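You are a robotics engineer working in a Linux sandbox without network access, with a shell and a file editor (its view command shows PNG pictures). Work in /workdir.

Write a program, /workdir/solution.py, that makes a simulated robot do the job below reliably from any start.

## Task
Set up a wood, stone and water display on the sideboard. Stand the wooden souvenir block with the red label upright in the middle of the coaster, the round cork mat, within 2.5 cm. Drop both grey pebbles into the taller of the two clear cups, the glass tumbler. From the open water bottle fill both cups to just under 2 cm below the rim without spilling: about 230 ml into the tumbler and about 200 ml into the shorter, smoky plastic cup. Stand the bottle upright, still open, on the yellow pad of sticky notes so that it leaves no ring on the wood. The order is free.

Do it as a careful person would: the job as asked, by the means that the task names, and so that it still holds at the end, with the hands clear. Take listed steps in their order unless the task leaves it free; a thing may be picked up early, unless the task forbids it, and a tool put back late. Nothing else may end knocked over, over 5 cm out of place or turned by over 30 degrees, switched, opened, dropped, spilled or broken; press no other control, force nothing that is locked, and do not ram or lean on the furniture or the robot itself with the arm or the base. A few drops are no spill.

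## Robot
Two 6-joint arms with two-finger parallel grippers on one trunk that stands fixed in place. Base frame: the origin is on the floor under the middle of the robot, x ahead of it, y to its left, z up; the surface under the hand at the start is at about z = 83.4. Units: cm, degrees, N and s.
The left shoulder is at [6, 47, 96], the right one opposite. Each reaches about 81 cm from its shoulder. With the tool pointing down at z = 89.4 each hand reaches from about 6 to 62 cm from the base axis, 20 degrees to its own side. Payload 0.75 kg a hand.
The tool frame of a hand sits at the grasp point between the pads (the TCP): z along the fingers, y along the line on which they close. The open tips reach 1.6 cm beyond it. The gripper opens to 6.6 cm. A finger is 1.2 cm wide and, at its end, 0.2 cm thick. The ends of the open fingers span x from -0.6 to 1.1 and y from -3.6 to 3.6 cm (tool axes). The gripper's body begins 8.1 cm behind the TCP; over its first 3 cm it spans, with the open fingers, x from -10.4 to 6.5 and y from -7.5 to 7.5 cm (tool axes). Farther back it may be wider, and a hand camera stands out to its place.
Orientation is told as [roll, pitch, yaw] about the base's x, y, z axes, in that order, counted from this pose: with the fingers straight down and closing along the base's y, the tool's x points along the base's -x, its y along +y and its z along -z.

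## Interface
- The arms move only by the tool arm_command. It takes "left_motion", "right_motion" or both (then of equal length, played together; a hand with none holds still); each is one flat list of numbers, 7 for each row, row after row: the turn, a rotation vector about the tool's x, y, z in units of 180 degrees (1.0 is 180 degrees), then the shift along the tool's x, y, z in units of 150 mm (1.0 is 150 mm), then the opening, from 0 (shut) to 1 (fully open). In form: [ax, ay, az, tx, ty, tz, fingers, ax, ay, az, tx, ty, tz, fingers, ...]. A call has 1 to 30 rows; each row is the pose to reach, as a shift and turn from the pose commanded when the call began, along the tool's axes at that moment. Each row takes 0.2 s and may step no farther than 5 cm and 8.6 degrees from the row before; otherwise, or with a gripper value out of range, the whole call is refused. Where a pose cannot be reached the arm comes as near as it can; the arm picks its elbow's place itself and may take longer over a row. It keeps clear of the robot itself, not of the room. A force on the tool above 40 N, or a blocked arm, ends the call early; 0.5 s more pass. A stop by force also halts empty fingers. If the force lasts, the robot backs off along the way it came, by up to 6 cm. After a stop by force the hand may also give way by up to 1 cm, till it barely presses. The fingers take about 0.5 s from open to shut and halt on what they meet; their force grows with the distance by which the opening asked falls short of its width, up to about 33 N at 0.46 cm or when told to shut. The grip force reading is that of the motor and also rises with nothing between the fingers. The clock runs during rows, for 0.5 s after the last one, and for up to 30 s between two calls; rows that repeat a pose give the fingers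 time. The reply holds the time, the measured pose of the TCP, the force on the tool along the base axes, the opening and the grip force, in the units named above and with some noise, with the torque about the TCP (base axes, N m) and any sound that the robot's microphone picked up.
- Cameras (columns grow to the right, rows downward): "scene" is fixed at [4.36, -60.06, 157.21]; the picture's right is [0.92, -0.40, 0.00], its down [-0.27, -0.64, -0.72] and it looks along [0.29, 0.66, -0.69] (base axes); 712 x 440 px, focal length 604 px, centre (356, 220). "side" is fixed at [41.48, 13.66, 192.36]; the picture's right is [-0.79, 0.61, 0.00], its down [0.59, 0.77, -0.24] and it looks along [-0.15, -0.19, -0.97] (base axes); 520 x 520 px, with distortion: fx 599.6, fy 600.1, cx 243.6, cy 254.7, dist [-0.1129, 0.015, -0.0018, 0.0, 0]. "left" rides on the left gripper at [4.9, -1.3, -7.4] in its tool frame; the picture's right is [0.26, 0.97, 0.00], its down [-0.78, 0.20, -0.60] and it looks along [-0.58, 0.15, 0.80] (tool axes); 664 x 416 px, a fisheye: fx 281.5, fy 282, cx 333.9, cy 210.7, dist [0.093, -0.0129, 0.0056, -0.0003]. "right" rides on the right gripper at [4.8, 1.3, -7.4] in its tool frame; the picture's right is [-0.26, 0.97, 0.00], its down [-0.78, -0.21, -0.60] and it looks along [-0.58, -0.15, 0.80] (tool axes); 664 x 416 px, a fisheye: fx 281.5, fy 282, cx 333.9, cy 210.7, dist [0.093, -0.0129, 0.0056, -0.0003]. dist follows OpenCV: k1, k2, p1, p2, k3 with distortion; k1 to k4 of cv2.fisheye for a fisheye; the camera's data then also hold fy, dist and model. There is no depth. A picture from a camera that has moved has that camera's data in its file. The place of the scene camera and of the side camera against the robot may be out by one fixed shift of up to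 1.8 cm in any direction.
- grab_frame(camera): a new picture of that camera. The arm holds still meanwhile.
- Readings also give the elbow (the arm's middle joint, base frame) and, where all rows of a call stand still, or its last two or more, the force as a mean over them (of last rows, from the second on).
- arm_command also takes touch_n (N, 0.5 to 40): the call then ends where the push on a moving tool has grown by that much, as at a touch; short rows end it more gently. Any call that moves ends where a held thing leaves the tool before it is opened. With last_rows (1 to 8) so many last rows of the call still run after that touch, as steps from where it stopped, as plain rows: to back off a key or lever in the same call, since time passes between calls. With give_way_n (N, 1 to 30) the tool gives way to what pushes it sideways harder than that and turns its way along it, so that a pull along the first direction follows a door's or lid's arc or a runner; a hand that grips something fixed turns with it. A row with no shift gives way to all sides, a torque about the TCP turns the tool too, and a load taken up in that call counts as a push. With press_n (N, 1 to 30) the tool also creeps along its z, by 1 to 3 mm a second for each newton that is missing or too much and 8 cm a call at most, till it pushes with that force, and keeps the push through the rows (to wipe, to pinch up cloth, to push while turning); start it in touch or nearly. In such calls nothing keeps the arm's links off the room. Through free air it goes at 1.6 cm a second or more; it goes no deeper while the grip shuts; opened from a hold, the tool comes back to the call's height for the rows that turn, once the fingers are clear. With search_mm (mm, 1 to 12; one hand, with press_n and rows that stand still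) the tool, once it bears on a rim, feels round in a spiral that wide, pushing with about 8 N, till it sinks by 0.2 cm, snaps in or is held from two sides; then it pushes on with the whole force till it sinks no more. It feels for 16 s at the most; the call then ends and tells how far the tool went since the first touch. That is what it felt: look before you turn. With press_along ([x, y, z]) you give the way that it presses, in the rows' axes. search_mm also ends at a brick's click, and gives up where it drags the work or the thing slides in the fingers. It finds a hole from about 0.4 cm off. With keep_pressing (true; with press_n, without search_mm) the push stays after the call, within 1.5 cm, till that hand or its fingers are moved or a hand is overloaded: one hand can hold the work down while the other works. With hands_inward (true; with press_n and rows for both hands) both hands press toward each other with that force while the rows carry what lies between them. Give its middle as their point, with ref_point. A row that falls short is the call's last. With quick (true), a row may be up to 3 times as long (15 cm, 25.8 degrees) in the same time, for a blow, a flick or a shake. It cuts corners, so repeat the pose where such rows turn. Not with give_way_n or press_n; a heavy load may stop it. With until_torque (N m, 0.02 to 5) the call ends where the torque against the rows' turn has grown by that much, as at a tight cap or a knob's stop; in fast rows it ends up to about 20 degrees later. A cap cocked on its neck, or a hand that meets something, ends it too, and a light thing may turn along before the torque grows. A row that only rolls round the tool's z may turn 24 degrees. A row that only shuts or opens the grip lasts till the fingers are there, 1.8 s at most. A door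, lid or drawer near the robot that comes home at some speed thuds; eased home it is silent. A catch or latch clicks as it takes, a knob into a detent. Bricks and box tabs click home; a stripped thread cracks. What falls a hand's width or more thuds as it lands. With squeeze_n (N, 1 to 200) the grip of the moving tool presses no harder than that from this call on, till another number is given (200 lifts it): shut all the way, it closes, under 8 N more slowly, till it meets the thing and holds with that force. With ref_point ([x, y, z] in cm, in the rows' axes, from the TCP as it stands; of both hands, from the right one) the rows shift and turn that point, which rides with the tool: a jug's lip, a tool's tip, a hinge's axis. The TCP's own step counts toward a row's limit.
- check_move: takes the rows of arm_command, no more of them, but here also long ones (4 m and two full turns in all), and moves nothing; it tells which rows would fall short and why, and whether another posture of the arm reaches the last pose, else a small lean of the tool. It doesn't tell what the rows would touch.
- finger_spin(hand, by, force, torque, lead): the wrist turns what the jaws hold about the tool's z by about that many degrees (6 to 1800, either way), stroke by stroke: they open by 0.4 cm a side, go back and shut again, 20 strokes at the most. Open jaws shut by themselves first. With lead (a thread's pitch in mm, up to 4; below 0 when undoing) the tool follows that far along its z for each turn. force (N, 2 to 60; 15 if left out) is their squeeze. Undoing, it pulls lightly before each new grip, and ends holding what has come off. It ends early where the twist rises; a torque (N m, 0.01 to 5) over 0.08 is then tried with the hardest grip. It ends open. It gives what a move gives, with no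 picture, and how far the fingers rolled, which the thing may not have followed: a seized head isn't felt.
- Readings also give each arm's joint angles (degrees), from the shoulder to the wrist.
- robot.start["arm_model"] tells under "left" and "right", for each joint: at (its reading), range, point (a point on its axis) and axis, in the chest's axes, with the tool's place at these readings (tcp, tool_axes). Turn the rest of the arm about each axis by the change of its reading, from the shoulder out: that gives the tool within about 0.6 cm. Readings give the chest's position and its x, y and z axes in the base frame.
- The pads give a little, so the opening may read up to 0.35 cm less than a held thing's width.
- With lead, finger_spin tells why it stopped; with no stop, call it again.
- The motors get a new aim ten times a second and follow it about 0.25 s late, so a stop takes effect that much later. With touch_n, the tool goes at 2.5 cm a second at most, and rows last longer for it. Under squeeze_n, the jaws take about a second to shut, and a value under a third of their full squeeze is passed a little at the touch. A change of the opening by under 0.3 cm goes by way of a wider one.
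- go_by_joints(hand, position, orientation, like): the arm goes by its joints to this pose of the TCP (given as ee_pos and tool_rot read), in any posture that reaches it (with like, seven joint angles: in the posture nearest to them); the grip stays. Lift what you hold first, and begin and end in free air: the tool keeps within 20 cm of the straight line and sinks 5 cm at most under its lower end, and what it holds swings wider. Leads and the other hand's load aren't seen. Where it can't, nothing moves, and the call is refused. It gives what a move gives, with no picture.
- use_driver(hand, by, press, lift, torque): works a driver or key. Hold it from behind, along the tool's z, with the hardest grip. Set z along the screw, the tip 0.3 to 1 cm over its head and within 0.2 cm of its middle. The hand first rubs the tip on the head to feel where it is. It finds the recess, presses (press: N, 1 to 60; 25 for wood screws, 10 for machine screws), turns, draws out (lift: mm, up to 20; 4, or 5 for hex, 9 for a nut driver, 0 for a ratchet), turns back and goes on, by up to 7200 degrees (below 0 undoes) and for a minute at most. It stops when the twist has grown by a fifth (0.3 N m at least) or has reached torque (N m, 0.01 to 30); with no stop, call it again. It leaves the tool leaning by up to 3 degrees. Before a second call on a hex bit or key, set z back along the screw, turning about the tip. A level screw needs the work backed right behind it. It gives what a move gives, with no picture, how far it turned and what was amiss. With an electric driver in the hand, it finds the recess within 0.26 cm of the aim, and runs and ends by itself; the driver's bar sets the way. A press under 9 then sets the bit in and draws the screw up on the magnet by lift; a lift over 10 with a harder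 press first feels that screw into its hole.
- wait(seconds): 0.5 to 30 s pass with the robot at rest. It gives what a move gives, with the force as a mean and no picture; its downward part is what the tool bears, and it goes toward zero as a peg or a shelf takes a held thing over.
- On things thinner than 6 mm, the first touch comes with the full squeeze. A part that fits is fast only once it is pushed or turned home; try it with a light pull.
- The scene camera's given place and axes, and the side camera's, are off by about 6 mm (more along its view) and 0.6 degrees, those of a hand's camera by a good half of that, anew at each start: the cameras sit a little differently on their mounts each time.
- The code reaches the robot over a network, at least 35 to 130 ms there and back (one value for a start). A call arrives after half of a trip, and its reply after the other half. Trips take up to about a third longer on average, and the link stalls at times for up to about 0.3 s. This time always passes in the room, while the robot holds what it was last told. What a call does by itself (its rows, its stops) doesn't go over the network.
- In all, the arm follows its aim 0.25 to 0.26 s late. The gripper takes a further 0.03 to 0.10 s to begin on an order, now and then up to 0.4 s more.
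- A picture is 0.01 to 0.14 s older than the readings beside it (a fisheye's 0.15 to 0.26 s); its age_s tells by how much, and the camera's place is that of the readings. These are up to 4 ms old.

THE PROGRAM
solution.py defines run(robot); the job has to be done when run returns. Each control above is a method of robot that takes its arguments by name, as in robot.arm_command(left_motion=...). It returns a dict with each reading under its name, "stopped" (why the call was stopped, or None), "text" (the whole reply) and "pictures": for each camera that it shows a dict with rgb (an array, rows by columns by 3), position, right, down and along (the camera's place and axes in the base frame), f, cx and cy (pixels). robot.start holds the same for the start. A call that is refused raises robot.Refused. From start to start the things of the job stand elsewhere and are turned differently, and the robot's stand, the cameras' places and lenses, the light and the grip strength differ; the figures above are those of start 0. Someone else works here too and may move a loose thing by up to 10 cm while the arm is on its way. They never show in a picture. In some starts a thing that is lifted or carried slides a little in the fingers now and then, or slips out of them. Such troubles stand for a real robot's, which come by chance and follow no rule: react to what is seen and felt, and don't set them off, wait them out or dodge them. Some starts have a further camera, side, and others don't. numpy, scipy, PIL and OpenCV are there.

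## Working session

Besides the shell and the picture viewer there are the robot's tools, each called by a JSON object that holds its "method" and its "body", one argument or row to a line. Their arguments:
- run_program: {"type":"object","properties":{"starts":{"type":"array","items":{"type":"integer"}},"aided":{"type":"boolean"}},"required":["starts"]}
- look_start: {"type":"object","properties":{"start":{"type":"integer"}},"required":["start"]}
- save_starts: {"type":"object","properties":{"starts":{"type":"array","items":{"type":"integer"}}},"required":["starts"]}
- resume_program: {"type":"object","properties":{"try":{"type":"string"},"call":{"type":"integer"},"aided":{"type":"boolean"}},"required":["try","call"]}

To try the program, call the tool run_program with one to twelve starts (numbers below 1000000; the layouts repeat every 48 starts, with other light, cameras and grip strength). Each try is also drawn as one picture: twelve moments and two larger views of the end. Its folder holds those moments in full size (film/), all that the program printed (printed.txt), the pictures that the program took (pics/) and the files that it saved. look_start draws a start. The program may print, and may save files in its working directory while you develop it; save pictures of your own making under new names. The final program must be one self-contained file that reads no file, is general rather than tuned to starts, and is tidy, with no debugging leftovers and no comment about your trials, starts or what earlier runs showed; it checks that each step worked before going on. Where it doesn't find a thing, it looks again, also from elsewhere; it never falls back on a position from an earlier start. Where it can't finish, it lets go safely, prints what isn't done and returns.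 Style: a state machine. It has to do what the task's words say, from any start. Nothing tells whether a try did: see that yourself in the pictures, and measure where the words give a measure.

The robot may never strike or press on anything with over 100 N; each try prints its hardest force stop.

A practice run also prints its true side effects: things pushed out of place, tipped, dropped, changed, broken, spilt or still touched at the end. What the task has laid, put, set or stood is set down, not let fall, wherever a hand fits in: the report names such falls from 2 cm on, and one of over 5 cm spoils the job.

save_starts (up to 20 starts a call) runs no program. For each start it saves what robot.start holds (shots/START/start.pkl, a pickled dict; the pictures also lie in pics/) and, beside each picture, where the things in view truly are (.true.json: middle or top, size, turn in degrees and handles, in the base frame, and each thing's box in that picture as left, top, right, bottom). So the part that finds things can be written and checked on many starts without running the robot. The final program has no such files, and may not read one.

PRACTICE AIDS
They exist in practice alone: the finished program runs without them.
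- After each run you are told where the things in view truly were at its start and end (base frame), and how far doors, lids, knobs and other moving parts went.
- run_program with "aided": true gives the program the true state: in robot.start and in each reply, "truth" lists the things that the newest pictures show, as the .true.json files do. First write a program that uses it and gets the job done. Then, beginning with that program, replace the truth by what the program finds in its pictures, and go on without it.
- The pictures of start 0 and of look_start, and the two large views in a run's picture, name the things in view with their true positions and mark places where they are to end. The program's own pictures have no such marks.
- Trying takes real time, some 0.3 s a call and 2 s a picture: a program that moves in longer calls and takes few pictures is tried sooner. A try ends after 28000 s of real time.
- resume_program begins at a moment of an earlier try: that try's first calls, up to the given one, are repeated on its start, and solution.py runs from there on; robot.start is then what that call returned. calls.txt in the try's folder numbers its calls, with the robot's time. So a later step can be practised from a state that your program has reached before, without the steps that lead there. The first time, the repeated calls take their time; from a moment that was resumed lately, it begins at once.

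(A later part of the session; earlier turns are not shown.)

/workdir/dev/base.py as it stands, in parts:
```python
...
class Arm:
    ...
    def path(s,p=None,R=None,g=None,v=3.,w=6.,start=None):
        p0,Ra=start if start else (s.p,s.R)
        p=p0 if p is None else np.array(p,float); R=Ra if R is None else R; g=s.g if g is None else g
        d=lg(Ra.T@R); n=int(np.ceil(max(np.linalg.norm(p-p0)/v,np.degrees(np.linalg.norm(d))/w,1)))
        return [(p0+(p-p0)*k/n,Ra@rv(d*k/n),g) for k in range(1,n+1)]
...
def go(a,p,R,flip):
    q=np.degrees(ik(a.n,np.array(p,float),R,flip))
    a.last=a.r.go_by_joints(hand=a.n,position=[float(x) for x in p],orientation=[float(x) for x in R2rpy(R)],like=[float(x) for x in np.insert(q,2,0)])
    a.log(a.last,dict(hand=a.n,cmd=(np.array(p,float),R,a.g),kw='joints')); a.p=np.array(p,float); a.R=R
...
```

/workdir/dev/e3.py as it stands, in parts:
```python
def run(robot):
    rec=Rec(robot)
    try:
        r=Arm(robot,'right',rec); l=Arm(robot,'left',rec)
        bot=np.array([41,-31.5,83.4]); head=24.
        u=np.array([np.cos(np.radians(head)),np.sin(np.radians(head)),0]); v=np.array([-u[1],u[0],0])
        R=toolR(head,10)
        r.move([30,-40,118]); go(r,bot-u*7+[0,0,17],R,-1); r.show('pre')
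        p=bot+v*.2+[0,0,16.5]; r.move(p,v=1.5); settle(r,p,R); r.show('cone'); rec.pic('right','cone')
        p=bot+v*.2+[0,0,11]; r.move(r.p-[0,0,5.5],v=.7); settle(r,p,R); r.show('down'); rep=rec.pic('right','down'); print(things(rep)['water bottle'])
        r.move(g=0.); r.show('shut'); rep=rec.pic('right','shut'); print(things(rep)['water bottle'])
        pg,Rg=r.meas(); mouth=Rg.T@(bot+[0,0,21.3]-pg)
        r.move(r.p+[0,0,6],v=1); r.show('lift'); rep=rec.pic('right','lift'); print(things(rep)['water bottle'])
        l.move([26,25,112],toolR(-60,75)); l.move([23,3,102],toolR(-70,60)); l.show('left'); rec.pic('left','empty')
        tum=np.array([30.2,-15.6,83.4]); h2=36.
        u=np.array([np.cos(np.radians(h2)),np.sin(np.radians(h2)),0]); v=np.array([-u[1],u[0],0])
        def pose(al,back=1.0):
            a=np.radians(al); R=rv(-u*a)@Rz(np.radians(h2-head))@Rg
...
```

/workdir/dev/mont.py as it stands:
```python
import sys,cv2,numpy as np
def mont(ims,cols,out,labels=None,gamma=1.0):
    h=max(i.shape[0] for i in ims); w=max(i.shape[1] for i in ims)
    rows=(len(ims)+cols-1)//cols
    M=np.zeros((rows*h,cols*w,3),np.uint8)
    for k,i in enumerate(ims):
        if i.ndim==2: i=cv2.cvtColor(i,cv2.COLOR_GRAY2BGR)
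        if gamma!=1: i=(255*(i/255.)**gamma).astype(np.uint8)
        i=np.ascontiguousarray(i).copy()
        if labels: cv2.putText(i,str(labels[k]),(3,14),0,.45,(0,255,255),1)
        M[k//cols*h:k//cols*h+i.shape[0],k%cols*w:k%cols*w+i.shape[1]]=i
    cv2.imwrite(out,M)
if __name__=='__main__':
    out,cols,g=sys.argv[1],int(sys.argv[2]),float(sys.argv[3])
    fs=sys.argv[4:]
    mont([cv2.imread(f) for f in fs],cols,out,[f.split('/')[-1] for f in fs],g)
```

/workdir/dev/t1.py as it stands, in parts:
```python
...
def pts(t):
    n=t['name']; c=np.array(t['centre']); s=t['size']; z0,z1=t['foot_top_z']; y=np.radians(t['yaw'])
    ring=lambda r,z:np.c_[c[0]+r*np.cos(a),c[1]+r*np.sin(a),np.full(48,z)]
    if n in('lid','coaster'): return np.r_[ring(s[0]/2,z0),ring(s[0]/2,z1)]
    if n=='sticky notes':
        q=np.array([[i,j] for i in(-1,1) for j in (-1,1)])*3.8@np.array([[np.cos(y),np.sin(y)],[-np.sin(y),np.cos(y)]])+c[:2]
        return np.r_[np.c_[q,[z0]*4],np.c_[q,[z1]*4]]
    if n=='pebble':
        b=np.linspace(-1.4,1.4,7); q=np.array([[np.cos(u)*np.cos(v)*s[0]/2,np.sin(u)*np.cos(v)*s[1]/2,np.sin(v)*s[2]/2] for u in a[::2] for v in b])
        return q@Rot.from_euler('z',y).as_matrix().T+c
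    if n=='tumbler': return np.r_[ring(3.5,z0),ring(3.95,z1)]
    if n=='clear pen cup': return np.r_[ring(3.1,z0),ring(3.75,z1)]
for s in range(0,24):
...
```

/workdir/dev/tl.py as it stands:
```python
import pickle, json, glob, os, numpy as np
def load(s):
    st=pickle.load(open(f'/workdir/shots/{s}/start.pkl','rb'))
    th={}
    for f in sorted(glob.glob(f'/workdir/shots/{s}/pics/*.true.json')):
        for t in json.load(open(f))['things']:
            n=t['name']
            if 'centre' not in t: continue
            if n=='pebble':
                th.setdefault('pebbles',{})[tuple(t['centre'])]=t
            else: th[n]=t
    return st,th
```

```bash
cd /workdir; mkdir -p src; cat > src/00_head.py <<'E'
"""Set up the wood, stone and water display on the sideboard.

All lengths are in cm and all places in the robot's base frame.
"""
import copy

import cv2
import numpy as np
from scipy.optimize import least_squares, minimize
from scipy.spatial.transform import Rotation

TABLE = 83.4
UP = np.array([0.0, 0.0, 1.0])
TOOL_DOWN = np.diag([-1.0, 1.0, -1.0])
FULL_OPENING = 6.6


# ---------------------------------------------------------------- geometry

def unit(v):
    v = np.asarray(v, float)
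    return v / (np.linalg.norm(v, axis=-1, keepdims=True) + 1e-12)


def turn(rotvec):
    """Rotation matrices of rotation vectors (radians)."""
    return Rotation.from_rotvec(np.array(rotvec, float)).as_matrix()


def turn_of(matrix):
    """Rotation vectors (radians) of rotation matrices."""
    return Rotation.from_matrix(matrix).as_rotvec()


def heading_vector(degrees):
    return np.array([np.cos(np.radians(degrees)), np.sin(np.radians(degrees)), 0.0])


def heading_of(v):
    return float(np.degrees(np.arctan2(v[1], v[0])))


def tool_axes(heading, dip, roll=0.0):
    """Axes of a tool that points to a heading, dips below the level and is rolled about itself."""
    return Rotation.from_euler("ZYZ", [heading, 90.0 + dip, roll], degrees=True).as_matrix()


def on_table(xy, height=0.0):
    return np.array([xy[0], xy[1], TABLE + height])


def flat_distance(a, b):
    return float(np.hypot(a[0] - b[0], a[1] - b[1]))


def polyline(corners, spacing, closed=False):
    """Points and tangents along the straight pieces between corners."""
    corners = np.asarray(corners, float)
    if closed:
        corners = np.vstack([corners, corners[:1]])
    points, tangents = [], []
    for a, b in zip(corners[:-1], corners[1:]):
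        count = max(2, int(round(np.linalg.norm(b - a) / spacing)))
        points.append(a + (b - a) * ((np.arange(count) + 0.5) / count)[:, None])
        tangents.append(np.tile(unit(b - a), (count, 1)))
    return np.vstack(points), np.vstack(tangents)


def circle(radius, height, count):
    """Points and tangents of a level circle round the z axis."""
    a = (np.arange(count) + 0.5) * 2 * np.pi / count
    return (np.c_[radius * np.cos(a), radius * np.sin(a), np.full(count, float(height))],
            np.c_[-np.sin(a), np.cos(a), np.zeros(count)])


def joined(*parts):
    return tuple(np.concatenate(column, axis=-2) for column in zip(*parts))


E
cat > src/10_view.py <<'E'
# ---------------------------------------------------------------- pictures

def sample(image, uv):
    """Bilinear samples of an image at pixels of any array shape; zero outside."""
    flat = np.asarray(uv, np.float32).reshape(-1, 2)
    count = len(flat)
    flat = np.concatenate([flat, np.zeros((-count % 1024, 2), np.float32)]).reshape(-1, 1024, 2)
    out = cv2.remap(image, flat, None, cv2.INTER_LINEAR)
    return out.reshape((-1,) + image.shape[2:])[:count].reshape(np.shape(uv)[:-1] + image.shape[2:])


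class Camera:
    """A hand's fisheye camera at a place, with its axes as the columns of a matrix."""

    def __init__(self, picture):
        self.place = np.array(picture["position"], float)
        self.axes = turn(turn_of(np.array([picture[k] for k in ("right", "down", "along")], float).T))
        self.focal = np.array([picture["f"], picture.get("fy", picture["f"])], float)
        self.centre = np.array([picture["cx"], picture["cy"]], float)
        self.dist = [float(k) for k in picture["dist"][:4]]
        self.size = picture["rgb"].shape[:2]

    def posed(self, place, axes):
        other = copy.copy(self)
        other.place, other.axes = place, axes
        return other

    def _stretch(self, angle):
        k, a2 = self.dist, angle * angle
        return 1 + a2 * (k[0] + a2 * (k[1] + a2 * (k[2] + a2 * k[3])))

    def pixels(self, points):
        local = (np.asarray(points) - self.place) @ self.axes
        radius = np.hypot(local[..., 0], local[..., 1]) + 1e-9
        angle = np.minimum(np.arctan2(radius, local[..., 2]), 1.6)
        return local[..., :2] * (angle * self._stretch(angle) / radius)[..., None] * self.focal + self.centre

    def rays(self, uv):
        m = (np.asarray(uv, float) - self.centre) / self.focal
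        radius = np.hypot(m[..., 0], m[..., 1]) + 1e-9
        angle = radius
        for _ in range(8):
            angle = radius / self._stretch(angle)
        return np.concatenate([m * (np.sin(angle) / radius)[..., None], np.cos(angle)[..., None]], -1) @ self.axes.T

    def ground(self, uv, height=0.0):
        """Where pixels meet the level plane at a height over the sideboard."""
        ray = self.rays(uv)
        return self.place + ray * ((TABLE + height - self.place[2]) / np.minimum(ray[..., 2], -1e-3))[..., None]

    def outline(self, points, tangents):
        """Pixels and picture normals of points on curves."""
        uv = self.pixels(points)
        along = unit(self.pixels(points + 0.05 * tangents) - uv)
        return uv, np.stack([-along[..., 1], along[..., 0]], -1)


def gradients(rgb, blur):
    """Colour gradients of the picture's logarithm, which hardly depend on the light."""
    log = cv2.GaussianBlur(np.log(rgb.astype(np.float32) + 14.0), (0, 0), blur)
    grey = log.mean(2, keepdims=True)
    log = grey + 0.6 * (log - grey)
    return cv2.Scharr(log, -1, 1, 0, scale=1 / 32), cv2.Scharr(log, -1, 0, 1, scale=1 / 32)


def edge_tensor(rgb, blur=0.7):
    gx, gy = gradients(rgb, blur)
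    return np.dstack([(gx * gx).mean(2), (gx * gy).mean(2), (gy * gy).mean(2)])


def edge_strength(tensor, uv, normals):
    """How fast the picture changes along the normals."""
    t = sample(tensor, uv)
    nx, ny = normals[..., 0], normals[..., 1]
    return np.sqrt(np.maximum(t[..., 0] * nx * nx + 2 * t[..., 1] * nx * ny + t[..., 2] * ny * ny, 0))


def edge_field(tensor, spread, floor):
    """The edges' directions as doubled-angle vectors of length up to one."""
    t = cv2.GaussianBlur(tensor, (0, 0), spread)
    energy = t[..., 0] + t[..., 2] + floor ** 2
    return np.dstack([(t[..., 0] - t[..., 2]) / energy, 2 * t[..., 1] / energy])


def edge_agreement(field, uv, normals):
    """From -1 to 1: how well the picture's edges run along an outline. Texture gives about 0."""
    f = sample(field, uv)
    nx, ny = normals[..., 0], normals[..., 1]
    return f[..., 0] * (nx * nx - ny * ny) + f[..., 1] * 2 * nx * ny


def grid(*axes):
    return np.stack(np.meshgrid(*axes, indexing="ij"), -1).reshape(-1, len(axes))


def span(reach, step):
    count = int(round(reach / step))
    return np.arange(-count, count + 1) * step


# A finger's corners in tool axes; y counts from its pad.
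FINGER_EDGES = (
    [(2.14, 2.04, -3.64), (0.82, 0.15, 1.92)],
    [(0.82, 0.0, 1.92), (0.17, -0.1, 1.39), (-2.44, 0.61, -5.05)],
    [(-1.6, 0.66, -5.33), (0.41, 0.06, -0.21), (1.15, 0.5, -4.2), (1.9, 0.64, -4.95)],
    [(1.8, 0.64, -5.42), (-1.6, 0.66, -5.33)],
)
FINGER_SOLIDS = (
    [(0.82, 0.0, 1.92), (0.82, 0.2, 1.92), (0.17, -0.1, 1.39), (2.14, 2.04, -3.64), (1.83, 0.62, -3.49),
     (-2.44, 0.61, -5.05), (-2.4, 0.61, -5.6), (-2.4, 2.4, -5.6)],
    [(x, y, z) for y in (0.62, 2.5) for x, z in
     ((1.9, -3.55), (2.5, -4.1), (2.72, -4.8), (2.55, -5.4), (2.0, -5.75), (-1.7, -5.75))],
    [(x, y, z) for y in (0.62, 2.5) for x in (-1.7, 2.0) for z in (-5.7, -8.0)],
)


def at_opening(points, side, opening):
    return (np.asarray(points, float) + [0, opening / 2, 0]) * [1, side, 1]


def finger_mask(mount, opening, margin):
    """Where a hand's camera sees past its own fingers and inside the lens's circle."""
    mask = np.zeros(mount.size, np.uint8)
    cv2.circle(mask, tuple(int(c) for c in mount.centre), 338, 1, -1)
    for side in (-1, 1):
        for solid in FINGER_SOLIDS:
            corners = at_opening(solid, side, opening)
            share = np.linspace(0, 1, 7)[:, None, None, None]
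            chords = (corners[:, None] * share + corners[None] * (1 - share)).reshape(-1, 3)
            cv2.fillConvexPoly(mask, cv2.convexHull(np.round(mount.pixels(chords)).astype(np.int32)), 0)
    mask[:2] = mask[-2:] = mask[:, :2] = mask[:, -2:] = 0
    return cv2.erode(mask, cv2.getStructuringElement(cv2.MORPH_ELLIPSE, (2 * margin + 1,) * 2))


def calibrate_mount(mount, pictures):
    """The camera's true place on the hand, from where it shows the open fingers."""
    tensor = np.mean([edge_tensor(rgb) for rgb in pictures], 0)
    points, tangents = joined(*[polyline(at_opening(edge, side, FULL_OPENING), 0.25)
                                for edge in FINGER_EDGES for side in (-1, 1)])
    field = np.mean([edge_field(edge_tensor(rgb), 2.5, 0.02) for rgb in pictures], 0)
    shifts = grid(*[span(0.72, 0.08)] * 3)
    _, normals = mount.outline(points, tangents)
    best = shifts[np.argmax(edge_agreement(field, mount.pixels(points - shifts[:, None]), normals).mean(1))]
    for step in (0.03, 0.01):
        shifts = best + grid(*[span(4 * step, step)] * 3)
        strength = edge_strength(tensor, mount.pixels(points - shifts[:, None]), normals)
        best = shifts[np.argmax(np.sqrt(strength).mean(1))]
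    return mount.posed(mount.place + best, mount.axes)


def straight_lines(camera, rgb, mask):
    """End rays and lengths in pixels of the straight edges in a picture."""
    grey = cv2.GaussianBlur(np.log(rgb.astype(np.float32).mean(2) + 14.0), (0, 0), 0.6)
    grey = np.clip((grey - np.log(14.0)) * 86, 0, 255).astype(np.uint8)
    found = cv2.createLineSegmentDetector(cv2.LSD_REFINE_STD, 0.8, 0.6, 1.0).detect(grey)[0]
    ends = np.zeros((0, 2, 2)) if found is None else found.reshape(-1, 2, 2).astype(float)
    share = np.linspace(0, 1, 7)[:, None]
    free = sample(mask.astype(np.float32), ends[:, :1] * share + ends[:, 1:] * (1 - share)).min(1) > 0.5
    length = np.linalg.norm(ends[:, 0] - ends[:, 1], axis=1)
    keep = free & (length > 12)
    return camera.rays(ends[keep]), length[keep]


def room_alignment(rays, length, expected, doubt):
    """The small turn that makes a picture's straight edges run along the room's axes, and its weight matrix."""
    normal = unit(np.cross(rays[:, 0], rays[:, 1]))
    middle = unit(rays.sum(1))
    lever = np.sqrt(np.maximum(1 - middle ** 2, 0.01))
    noise = np.hypot(0.55 / length, 0.004)[:, None] * lever + 0.001
    worth = np.minimum(length, 70.0) / 30.0

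    def misfit(turns):
        return np.einsum("kij,nj->kni", turn(turns), normal)

    best = expected
    for reach, step in ((min(3 * doubt, 0.16), min(doubt / 2.5, 0.02)), (0.02, 0.005)):
        turns = best + grid(*[span(reach, step)] * 3)
        support = np.exp(-0.5 * misfit(turns) ** 2 / (noise ** 2 + (0.5 * step) ** 2)).max(2) @ worth
        best = turns[np.argmax(support - 0.5 * ((turns - expected) ** 2).sum(1) / doubt ** 2)]
    for _ in range(8):
        turned = normal @ turn(best).T
        axis = np.argmin(np.abs(turned) / noise, 1)
        rows = np.arange(len(axis))
        error = turned[rows, axis] / noise[rows, axis]
        slope = np.cross(turned, np.eye(3)[axis]) / noise[rows, axis][:, None]
        weighted = slope * np.exp(-0.5 * (error / 1.5) ** 2)[:, None]
        weight = weighted.T @ slope
        best = best - np.linalg.solve(weight + np.eye(3) / doubt ** 2,
                                      weighted.T @ error + (best - expected) / doubt ** 2)
    return best, weight


E
cat > dev/lib.py <<'E'
import sys,glob,pickle,json,os,time
sys.path.insert(0,'/workdir/dev')
exec(''.join(open(f).read() for f in sorted(glob.glob('/workdir/src/*.py'))))
from mont import mont
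from tl import load
np.set_printoptions(precision=2,suppress=True,linewidth=170)
def reading_axes(a): return Rotation.from_euler('xyz',a,degrees=True).as_matrix()@TOOL_DOWN
def given_mount(st,h):
    C=Camera(st['pictures'][h]); Rt=reading_axes(st[h+'_tool_rot'])
    return C.posed(Rt.T@(C.place-st[h+'_ee_pos']),Rt.T@C.axes)
def load_survey(d):
    rec=pickle.load(open(d+'/rec.pkl','rb')); st=rec[0]
    for h in('left','right'):
        j=json.load(open(f'{d}/pics/000_{h}.json')); j['rgb']=cv2.imread(f'{d}/pics/000_{h}.png')[:,:,::-1]; st['pictures'][h]=j
    return st,rec
def truth_of(s):
    _,th=load(s%48); return th
def draw(im,uv,col=(0,0,255),k=1):
    for u,v in np.reshape(uv,(-1,2)):
        if 0<=u*k<im.shape[1]-1 and 0<=v*k<im.shape[0]-1: im[int((v+.5)*k),int((u+.5)*k)]=col
E
cat > dev/t4.py <<'E'
from lib import *
S=[]
for s in range(60):
    st,_=load(s); o=[]
    for h in('right','left'):
        m=given_mount(st,h); c=calibrate_mount(m,[st['pictures'][h]['rgb']]); o+=list(c.place-m.place)
    S.append(o)
S=np.array(S); print(S[:12]); print(np.median(S,0),S.mean(0),S.std(0),np.abs(S).max(0))
for s in (100,101,102,103):
    st,rec=load_survey(f'runs/007_start{s}')
    for h in('right','left'):
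        m=given_mount(st,h); P=[r for r in rec[1:] if h in r['pictures'] and r['extra']['tag']!='rshut']
        c=calibrate_mount(m,[r['pictures'][h]['rgb'] for r in P]); print(s,h,c.place-m.place,np.std([calibrate_mount(m,[r['pictures'][h]['rgb']]).place for r in P],0))
        mask=finger_mask(c,6.6,4)
        for r in P:
            C=Camera(r['pictures'][h]); t=time.time(); rays,L=straight_lines(C,r['pictures'][h]['rgb'],mask); w,W=room_alignment(rays,L,np.zeros(3),.05)
            Rt=C.axes@m.axes.T
            if s<102 or h=='right': print('  ',r['extra']['tag'],len(L),np.degrees(w),'tool',np.degrees(Rt.T@w),'sd',np.degrees(np.sqrt(np.diag(np.linalg.inv(W+np.eye(3))))))
E
python3 dev/t4.py
```

```text
[[-0.16 -0.22  0.47  0.59 -0.05  0.3 ]
 [ 0.3   0.    0.17  0.    0.07  0.27]
 [-0.2   0.09  0.78  0.07 -0.19  0.35]
 [ 0.07 -0.1  -0.09  0.26 -0.13 -0.03]
 [ 0.01  0.22  0.26  0.19  0.02  0.18]
 [ 0.02 -0.56 -0.47 -0.19  0.16  0.21]
 [ 0.18  0.46  0.11  0.21 -0.18 -0.02]
 [ 0.13 -0.52  0.4  -0.11 -0.12 -0.06]
 [ 0.03 -0.01  0.65  0.28 -0.11 -0.23]
 [ 0.24  0.01 -0.54 -0.52  0.13  0.7 ]
 [-0.32 -0.18  0.36  0.11  0.62  0.11]
 [ 0.5   0.05  0.47  0.2   0.08  0.21]]
[0.08 0.02 0.29 0.09 0.08 0.24] [0.05 0.   0.22 0.04 0.09 0.23] [0.31 0.23 0.37 0.25 0.22 0.36] [0.69 0.56 0.88 0.71 0.62 0.88]
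100 right [-0.09 -0.17  0.78] [0. 0. 0.]
   r0 262 [-0.75 -3.08  3.41] tool [ 0.47 -3.08 -3.46] sd [0.18 0.26 0.19]
   r1 274 [-2.59 -4.    3.55] tool [ 2.29 -4.01 -3.74] sd [0.37 0.25 0.21]
   r2 290 [ 1.5  -3.14  4.3 ] tool [-1.87 -3.18 -4.12] sd [0.24 0.23 0.14]
   r3 309 [ 2.25 -2.76  4.29] tool [-2.65 -2.77 -4.05] sd [0.24 0.22 0.14]
   r4 330 [ 2.18 -1.7   4.02] tool [-2.28 -1.75 -3.94] sd [0.23 0.14 0.13]
   r5 230 [ 1.05 -4.7   4.52] tool [-0.2  -4.69 -4.65] sd [0.24 0.15 0.19]
   r6 272 [-3.72 -1.85  2.64] tool [ 4.18 -1.8  -1.9 ] sd [0.37 0.15 0.18]
   r7 210 [-0.6  -2.02  3.85] tool [-0.17 -1.62 -4.08] sd [0.2  0.21 0.19]
   r8 279 [ 0.62 -1.35  4.92] tool [-1.84 -1.44 -4.58] sd [0.22 0.23 0.19]
100 left [ 0.02 -0.2   0.51] [0.01 0.   0.  ]
   l0 304 [ 1.15  3.64 -1.17] tool [-1.05  3.63  1.29] sd [0.25 0.12 0.15]
   l1 303 [-0.17 -0.79 -1.24] tool [ 0.28 -0.8   1.21] sd [0.23 0.16 0.14]
   l2 327 [ 0.45 -1.03 -1.1 ] tool [-0.34 -1.04  1.13] sd [0.23 0.16 0.14]
   l3 255 [-0.99 -1.52 -0.98] tool [ 0.27 -1.83  0.92] sd [0.23 0.27 0.18]
   l4 335 [ 0.03 -2.02 -2.72] tool [ 0.78 -2.05  2.59] sd [0.17 0.24 0.17]
101 right [-0.17 -0.2   0.25] [0. 0. 0.]
   r0 280 [ 1.36  1.59 -1.9 ] tool [-1.2   1.57  2.03] sd [0.17 0.15 0.19]
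   r1 280 [ 0.84  1.78 -1.21] tool [-0.73  1.77  1.29] sd [0.16 0.12 0.15]
   r2 275 [-0.02  1.77 -0.71] tool [0.08 1.76 0.72] sd [0.2  0.16 0.15]
   r3 288 [-0.25  1.52 -0.6 ] tool [0.3  1.51 0.59] sd [0.19 0.15 0.15]
   r4 266 [-0.59  1.38 -0.78] tool [0.64 1.37 0.77] sd [0.25 0.17 0.16]
   r5 251 [ 0.12  0.6  -1.17] tool [-0.34  0.61  1.12] sd [0.23 0.15 0.17]
   r6 249 [ 0.35 -0.71 -0.51] tool [-0.45 -0.72  0.42] sd [0.21 0.26 0.18]
   r7 268 [ 0.63  2.62 -1.77] tool [-0.85  2.23  2.16] sd [0.23 0.15 0.2 ]
   r8 304 [ 0.17  2.13 -1.21] tool [-0.45  1.95  1.42] sd [0.14 0.13 0.16]
101 left [ 0.02 -0.18  0.42] [0. 0. 0.]
   l0 340 [-0.34  0.38  0.94] tool [ 0.26  0.37 -0.97] sd [0.16 0.14 0.14]
   l1 363 [-0.76  0.47  0.17] tool [ 0.74  0.46 -0.24] sd [0.16 0.14 0.15]
   l2 335 [-0.46  0.54 -0.19] tool [0.48 0.54 0.14] sd [0.18 0.14 0.16]
   l3 282 [-1.27  0.18  0.32] tool [ 0.96 -0.58 -0.7 ] sd [0.2  0.23 0.18]
   l4 305 [-0.71  1.13 -0.02] tool [ 0.84  0.99 -0.33] sd [0.2  0.23 0.19]
102 right [ 0.    0.3  -0.01] [0.   0.   0.01]
   r0 270 [-1.63 -1.13  0.07] tool [ 1.63 -1.12 -0.21] sd [0.15 0.21 0.21]
   r1 247 [-0.77 -3.5   0.37] tool [ 0.73 -3.5  -0.44] sd [0.41 0.26 0.2 ]
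   r2 274 [-2.63 -2.35  0.74] tool [ 2.55 -2.35 -0.99] sd [0.29 0.23 0.15]
   r3 287 [-1.56 -2.36  0.69] tool [ 1.49 -2.36 -0.84] sd [0.28 0.2  0.13]
   r4 272 [-2.54 -3.67  0.84] tool [ 2.54 -3.67 -0.87] sd [0.24 0.22 0.14]
   r5 234 [-0.56 -2.36  0.48] tool [ 0.64 -2.37 -0.35] sd [0.48 0.16 0.16]
   r6 220 [ 0.39 -0.61 -0.54] tool [-0.49 -0.61  0.45] sd [0.44 0.21 0.19]
   r7 226 [-0.91 -1.63  0.83] tool [ 1.06 -1.22 -1.27] sd [0.17 0.2  0.2 ]
   r8 259 [-0.33 -1.    0.96] tool [ 0.29 -0.83 -1.12] sd [0.22 0.22 0.19]
102 left [-0.02  0.07 -0.03] [0. 0. 0.]
103 right [ 0.15  0.02 -0.06] [0.01 0.   0.  ]
   r0 316 [-0.72 -0.27 -4.63] tool [ 1.1  -0.28  4.55] sd [0.13 0.15 0.18]
   r1 318 [-1.55 -3.09 -4.23] tool [ 1.91 -3.08  4.08] sd [0.21 0.23 0.15]
   r2 296 [-0.95 -2.44 -4.24] tool [ 1.33 -2.43  4.14] sd [0.19 0.2  0.14]
   r3 295 [-0.96 -2.24 -4.41] tool [ 1.37 -2.21  4.32] sd [0.2  0.2  0.13]
   r4 294 [-0.37 -2.3  -4.59] tool [ 0.58 -2.2   4.62] sd [0.21 0.17 0.13]
   r5 264 [-2.76 -2.6  -3.44] tool [ 2.09 -2.68  3.83] sd [0.29 0.15 0.13]
   r6 278 [-3.66 -2.85 -4.04] tool [ 2.79 -2.99  4.6 ] sd [0.2  0.17 0.17]
   r7 293 [ 0.26 -0.05 -3.07] tool [ 0.84 -0.23  2.96] sd [0.14 0.19 0.18]
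   r8 300 [ 0.83 -0.83 -3.41] tool [ 0.72 -1.13  3.35] sd [0.17 0.19 0.17]
103 left [ 0.1   0.36 -0.12] [0. 0. 0.]
```

```bash
cd /workdir; rm -f v/a.png; python3 - <<'E'
import re
p='/workdir/src/10_view.py'; s=open(p).read()
s=s.replace("return (np.asarray(points, float) + [0, opening / 2, 0]) * [1, side, 1]","return (np.asarray(points, float) + [-0.05, opening / 2, -0.22]) * [1, side, 1]")
open(p,'w').write(s)
E
cat > dev/t5.py <<'E'
from lib import *
ims=[]
st,rec=load_survey(f'runs/007_start100'); h='right'
m=given_mount(st,h); P=[r for r in rec[1:] if h in r['pictures']]
c=calibrate_mount(m,[P[0]['pictures'][h]['rgb']]); mask=finger_mask(c,6.6,4)
for r in (P[1],P[2]):
    C=Camera(r['pictures'][h]); rgb=r['pictures'][h]['rgb']; rays,L=straight_lines(C,rgb,mask); w,W=room_alignment(rays,L,np.zeros(3),.05)
    im=cv2.resize((255*(rgb[:300,:,::-1]/255)**.6*(0.6+.4*mask[:300,:,None])).astype(np.uint8),None,fx=2,fy=2)
    n=unit(np.cross(rays[:,0],rays[:,1]))@turn(w).T; uv=C.pixels(C.place+rays*10)
    for nn,u,l in zip(n,uv,L):
        k=np.argmin(abs(nn)); col=[(0,0,255),(0,255,0),(255,128,0)][k] if abs(nn[k])<1.5*np.hypot(.55/l,.004) else (160,160,160)
        cv2.line(im,tuple((u[0]*2).astype(int)),tuple((u[1]*2).astype(int)),col,1)
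    ims.append(im)
mont(ims,1,'v/a.png')
E
python3 dev/t5.py
```

```text
(no output)
```

View /workdir/v/a.png

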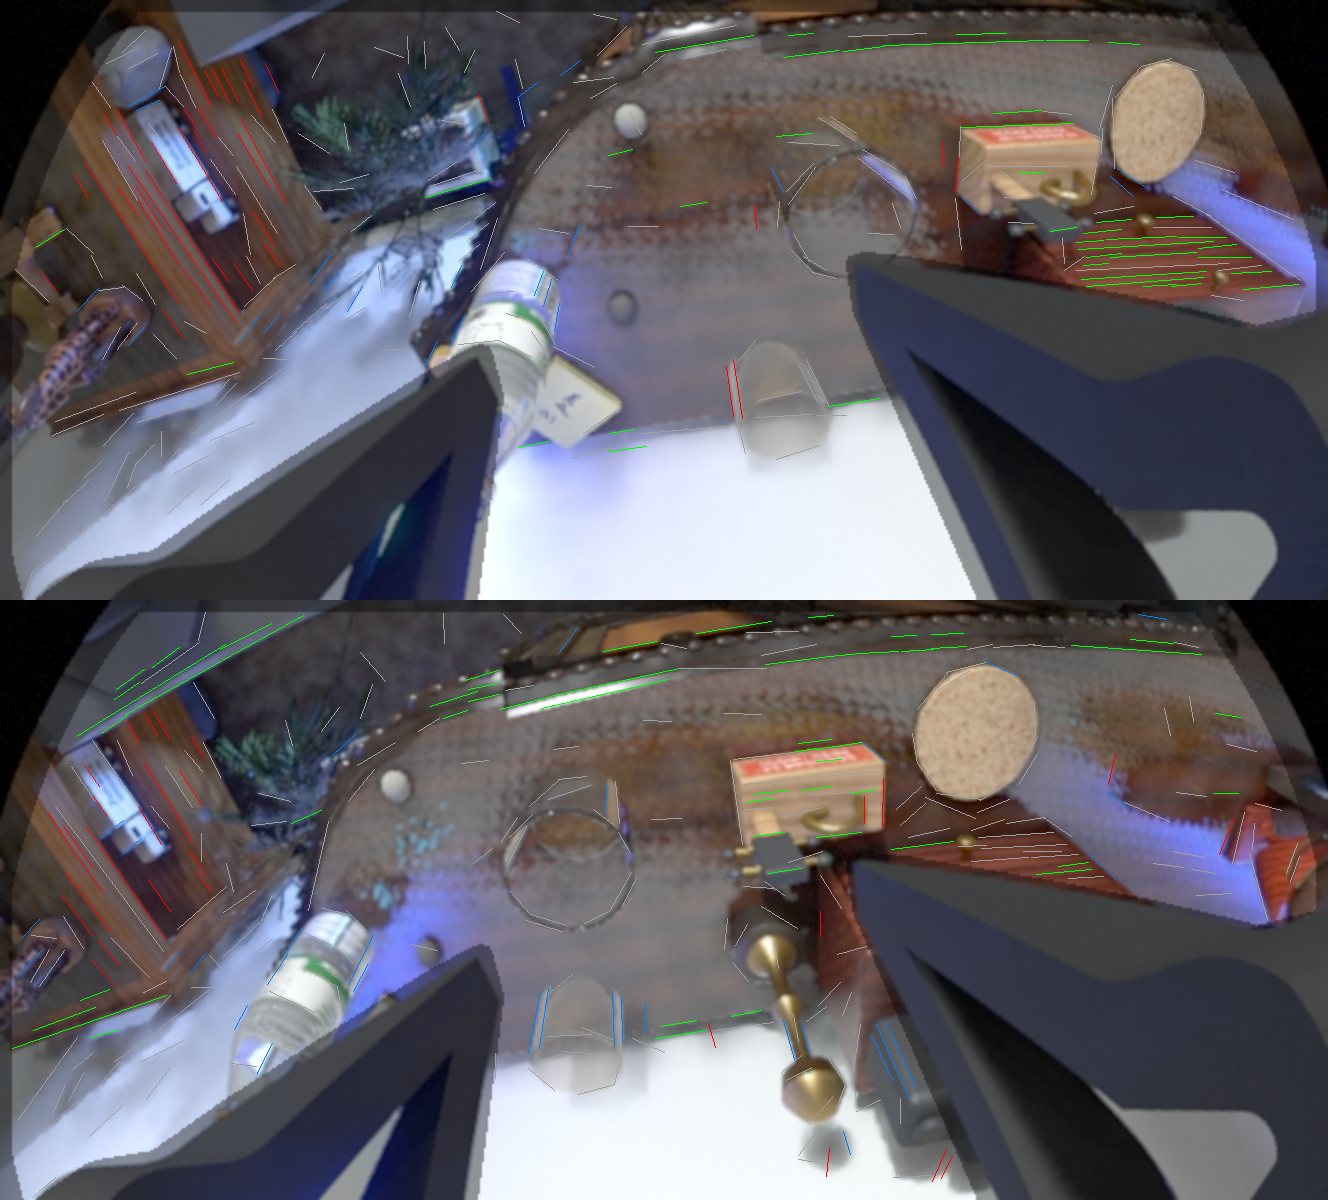

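```bash
cd /workdir; rm -f v/a.png; cat > dev/gt.py <<'E'
from lib import *
def sides(eye,xy,prof,sp=.7):
    "silhouette lines of an upright body of revolution"
    d=eye[:2]-xy; D=np.linalg.norm(d); u=np.r_[d/D,0]; v=np.cross(UP,u); out=[]
    for (h0,r0),(h1,r1) in zip(prof[:-1],prof[1:]):
        c=(r0+(r1-r0)/(h1-h0)*(eye[2]-TABLE-h0))/D
        if abs(c)>.9: continue
        for s in(-1,1):
            n=u*c+v*s*np.sqrt(1-c*c); out.append(polyline([on_table(xy,h0)+n*r0,on_table(xy,h1)+n*r1],sp))
    return out
def at(m,xy): return m[0]+on_table(xy),m[1]
BLK=dict(y0=-3.1,y1=5.9,h=4.5,w=2.5)
def gt_model(th,eye,block=True):
    M=[]; c=lambda n:np.array(th[n]['centre'][:2])
    if 'coaster' in th: M.append(at(circle(5,.5,40),c('coaster')))
    if 'lid' in th: M.append(at(circle(1.6,1.,16),c('lid')))
    y=th['sticky notes']['yaw']; M.append(polyline([on_table(c('sticky notes'),1)+heading_vector(y+45+90*k)*3.8*2**.5 for k in range(4)],.8,True))
    M.append(at(circle(3.85,9.2,40),c('tumbler'))); M.append(at(circle(3.7,7.5,30),c('clear pen cup')))
    M+=sides(eye,c('clear pen cup'),[(0.3,3.1),(7.5,3.7)])
    M+=sides(eye,c('water bottle'),[(1,3.15),(13.3,3.15),(19.3,1.25)]); M.append(at(circle(1.55,19.9,16),c('water bottle')))
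    for k,t in th['pebbles'].items(): M.append(at(circle(1.1,.7,12),np.array(k[:2])))
    if block:
        b=on_table(c('wooden souvenir block')); B=BLK
        M.append(polyline([b+[sx*B['w'],yy,B['h']] for sx,yy in((-1,B['y0']),(1,B['y0']),(1,B['y1']),(-1,B['y1']))],.7,True))
    return joined(*M)
def gt_fit(C,rgb,mask,th,tcp,w0,block=True):
    P,T=gt_model(th,C.place,block); ten=edge_tensor(rgb); mk=mask.astype(np.float32)[...,None]
    def cam(x): R=turn(x[:3]); return C.posed(tcp+R@(C.place-tcp)+x[3:],R@C.axes)
    f=edge_field(ten,3,.012)*mk; W=w0+grid(*[span(.08,.016)]*3); R=turn(W)
    uv,n=cam(np.r_[w0,0,0,0]).outline(P,T)
    sc=edge_agreement(f,C.pixels(np.einsum('kji,nj->kni',R,P-tcp)+tcp),n).mean(1)
    x=np.r_[W[np.argmax(sc)],0,0,0]
    for reach in(6,4,3,2,2):
        uv,n=cam(x).outline(P,T); o=span(reach,.25)
        s=edge_strength(ten*mk,uv[:,None]+n[:,None]*o[:,None],n[:,None])*np.exp(-.5*(o/reach)**2)
        k=s.argmax(1); tg=uv+n*o[k,None]; w=np.minimum(s.max(1)/.04,1)*(k>0)*(k<len(o)-1)
        r=least_squares(lambda x:np.r_[((cam(x).pixels(P)-tg)*n).sum(1)*w,x[3:]/.5],x,loss='cauchy',f_scale=1.); x=r.x
    J=r.jac; return cam(x),x,np.sqrt(np.diag(np.linalg.inv(J.T@J+1e-6*np.eye(6)))),sc.max(),(P,T)
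if __name__=='__main__':
  out={}
  for s in (100,101,102,103):
    st,rec=load_survey(f'runs/007_start{s}'); th=truth_of(s)
    for t in st['truth']:
        if t['name']=='coaster': th['coaster']=dict(centre=t.get('top',t.get('centre')))
    for h in('right','left'):
        m=given_mount(st,h); Ps=[r for r in rec[1:] if h in r['pictures'] and r['extra']['tag']!='rshut']
        c=calibrate_mount(m,[r['pictures'][h]['rgb'] for r in Ps[:2]]); mask=finger_mask(c,6.6,4)
        for r in Ps:
            C=Camera(r['pictures'][h]); rgb=r['pictures'][h]['rgb']; Rt=C.axes@m.axes.T; tcp=C.place-Rt@m.place; C.place=tcp+Rt@c.place
            w,W=room_alignment(*straight_lines(C,rgb,mask),np.zeros(3),.05)
            G,x,sd,sc,_=gt_fit(C,rgb,mask,th,tcp,w,len(sys.argv)>1); out[s,r['extra']['tag']]=(G,rgb,th,mask)
            if h=='right' or s==102: print(s,r['extra']['tag'],'rot',np.degrees(x[:3]),'shift',x[3:],'sd',np.degrees(sd[:3]),'manh-gt',np.degrees(w-x[:3]),'%.2f'%sc)
  pickle.dump(out,open('v/gt.pkl','wb'))
E
python3 dev/gt.py; cat > dev/t6.py <<'E'
from gt import *
out=pickle.load(open('v/gt.pkl','rb')); ims=[]
for key in((102,'r3'),(102,'r5'),(102,'l3')):
    G,rgb,th,mask=out[key]; b=on_table(th['wooden souvenir block']['centre'])
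    for plane in 'ft':
        a,z=np.meshgrid(np.arange(8,-8,-1/28),np.arange(10,-2,-1/28))
        P=b+np.stack([0*a-2.5,a,z],-1) if plane=='f' else b+np.stack([z-4,a,0*a+4.5],-1)
        im=sample(rgb[:,:,::-1].copy(),G.pixels(P)).copy()
        for i in range(0,im.shape[0],28):
            for j in range(0,im.shape[1],28): cv2.circle(im,(j,i),2 if (i==(280 if plane=='f' else 168) or j==224) else 1,(0,255,0),-1)
        ims.append(im)
mont(ims[::2]+ims[1::2],3,'v/a.png')
E
python3 dev/t6.py
```

```text
100 r0 rot [-0.81 -3.09  3.96] shift [ 0.03  0.26 -0.07] sd [0.1  0.17 0.09] manh-gt [ 0.06  0.   -0.55] 0.37
100 r1 rot [ 1.02 -2.39  3.67] shift [ 0.04 -0.24  0.08] sd [0.1  0.18 0.07] manh-gt [-3.62 -1.62 -0.12] 0.49
100 r2 rot [ 2.19 -1.75  4.19] shift [-0.31 -0.13  0.03] sd [0.12 0.2  0.07] manh-gt [-0.69 -1.39  0.11] 0.44
100 r3 rot [ 3.2  -1.89  4.34] shift [-0.63  0.72  0.62] sd [0.13 0.21 0.08] manh-gt [-0.95 -0.86 -0.05] 0.36
100 r4 rot [ 3.07 -2.07  4.08] shift [-0.57  0.7   0.29] sd [0.12 0.2  0.08] manh-gt [-0.9   0.37 -0.05] 0.38
100 r5 rot [ 1.48 -2.5   4.12] shift [-0.47  1.61 -0.11] sd [0.1  0.14 0.06] manh-gt [-0.43 -2.21  0.41] 0.54
100 r6 rot [ 2.8  -3.61  7.7 ] shift [-0.16 -0.52 -1.21] sd [0.11 0.12 0.08] manh-gt [-6.52  1.76 -5.06] 0.15
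100 r7 rot [-0.82 -1.79  2.88] shift [0.5  0.43 0.72] sd [0.08 0.16 0.09] manh-gt [ 0.23 -0.23  0.98] 0.43
100 r8 rot [ 1.22 -1.59  4.54] shift [-0.44  0.52  0.65] sd [0.1  0.14 0.08] manh-gt [-0.6   0.24  0.38] 0.38
101 r0 rot [ 0.72  1.74 -0.45] shift [ 0.4   0.84 -0.14] sd [0.15 0.2  0.18] manh-gt [ 0.63 -0.15 -1.46] 0.22
101 r1 rot [ 1.42  1.81 -0.64] shift [ 0.12 -0.95 -0.32] sd [0.13 0.17 0.12] manh-gt [-0.58 -0.03 -0.58] 0.32
101 r2 rot [ 0.2   1.48 -1.07] shift [-0.05 -0.8  -0.15] sd [0.1  0.14 0.09] manh-gt [-0.15  0.26  0.31] 0.51
101 r3 rot [-0.13  1.59 -0.59] shift [ 0.26 -0.44 -0.11] sd [0.11 0.2  0.08] manh-gt [-0.11 -0.08 -0.01] 0.52
101 r4 rot [-0.61  2.57 -0.79] shift [ 0.8  -0.11  0.36] sd [0.11 0.2  0.07] manh-gt [ 0.03 -1.16  0.01] 0.53
101 r5 rot [-0.13  1.4  -0.74] shift [-0.03  0.22 -0.14] sd [0.12 0.15 0.1 ] manh-gt [ 0.25 -0.8  -0.42] 0.48
101 r6 rot [ 1.32  1.4  -1.42] shift [-0.12  0.66 -0.62] sd [0.14 0.15 0.12] manh-gt [-0.97 -2.12  0.91] 0.29
101 r7 rot [ 1.1   3.03 -1.69] shift [0.47 0.05 0.29] sd [0.11 0.19 0.11] manh-gt [-0.48 -0.42 -0.08] 0.21
101 r8 rot [ 0.23  3.01 -1.7 ] shift [ 0.62 -0.62  0.26] sd [0.08 0.17 0.12] manh-gt [-0.06 -0.89  0.5 ] 0.33
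102 r0 rot [-2.39 -0.9   1.32] shift [0.18 1.4  0.1 ] sd [0.15 0.14 0.14] manh-gt [ 0.75 -0.23 -1.25] 0.33
102 r1 rot [-0.87 -1.54  0.6 ] shift [ 0.3  -0.82 -0.17] sd [0.13 0.13 0.12] manh-gt [ 0.1  -1.96 -0.24] 0.38
102 r2 rot [-0.07 -1.83  0.79] shift [-0.07 -0.51 -0.14] sd [0.09 0.13 0.08] manh-gt [-2.55 -0.52 -0.05] 0.56
102 r3 rot [ 0.08 -1.13  0.62] shift [0.06 0.24 0.03] sd [0.11 0.14 0.08] manh-gt [-1.64 -1.23  0.08] 0.60
102 r4 rot [ 0.24 -1.63  0.6 ] shift [-0.03  0.24  0.02] sd [0.1  0.12 0.07] manh-gt [-2.78 -2.04  0.24] 0.63
102 r5 rot [-0.16 -4.22  0.17] shift [-1.35  0.83 -0.19] sd [0.14 0.19 0.1 ] manh-gt [-0.4   1.85  0.32] 0.50
102 r6 rot [-2.33 -1.39  1.62] shift [-0.11  1.54  0.23] sd [0.17 0.18 0.13] manh-gt [ 2.72  0.78 -2.16] 0.31
102 r7 rot [-1.26 -1.08  1.05] shift [0.47 0.04 0.31] sd [0.13 0.25 0.11] manh-gt [ 0.34 -0.56 -0.21] 0.33
102 r8 rot [-0.08 -1.3   1.35] shift [ 0.52 -0.25  0.32] sd [0.06 0.11 0.07] manh-gt [-0.25  0.3  -0.39] 0.49
102 l0 rot [-1.87  2.32  2.21] shift [-0.88  1.39  0.24] sd [0.23 0.37 0.12] manh-gt [-1.43  0.35 -0.17] 0.21
102 l1 rot [-0.3   2.97  2.12] shift [-0.22  1.64  0.4 ] sd [0.13 0.21 0.08] manh-gt [-1.22  0.1   0.17] 0.29
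102 l2 rot [0.09 2.79 1.27] shift [0.15 0.67 0.45] sd [0.11 0.17 0.08] manh-gt [-0.88  0.26 -0.11] 0.41
102 l3 rot [0.12 3.84 2.99] shift [0.32 0.99 0.17] sd [0.11 0.14 0.11] manh-gt [-3.42  0.95 -1.36] 0.46
102 l4 rot [-1.23  5.57  2.18] shift [1.08 0.88 0.85] sd [0.24 0.45 0.16] manh-gt [ 1.28 -2.17  0.93] 0.23
103 r0 rot [-1.23  0.15 -3.76] shift [ 0.31  0.69 -0.12] sd [0.14 0.23 0.16] manh-gt [ 0.51 -0.42 -0.87] 0.32
103 r1 rot [-0.43 -1.23 -4.43] shift [ 0.22 -0.26 -0.23] sd [0.1  0.17 0.08] manh-gt [-1.12 -1.86  0.21] 0.51
103 r2 rot [-0.13 -1.07 -4.13] shift [ 0.31 -0.25 -0.03] sd [0.13 0.22 0.09] manh-gt [-0.82 -1.37 -0.11] 0.43
103 r3 rot [-0.06 -0.48 -4.3 ] shift [ 0.31 -0.08 -0.11] sd [0.17 0.26 0.11] manh-gt [-0.9  -1.76 -0.11] 0.36
103 r4 rot [ 0.15 -1.47 -4.57] shift [-0.1   0.23  0.23] sd [0.16 0.23 0.1 ] manh-gt [-0.52 -0.83 -0.02] 0.37
103 r5 rot [-1.94 -0.87 -3.84] shift [ 0.1   0.51 -0.47] sd [0.11 0.16 0.07] manh-gt [-0.82 -1.73  0.39] 0.59
103 r6 rot [-1.64 -0.72 -3.83] shift [-0.04  0.41 -0.29] sd [0.13 0.12 0.1 ] manh-gt [-2.01 -2.13 -0.21] 0.48
103 r7 rot [-0.22  0.73 -3.79] shift [0.65 0.13 0.4 ] sd [0.07 0.2  0.1 ] manh-gt [ 0.47 -0.78  0.72] 0.42
103 r8 rot [ 0.77 -0.26 -3.65] shift [ 0.58 -0.16  0.31] sd [0.11 0.22 0.1 ] manh-gt [ 0.06 -0.57  0.24] 0.37
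```

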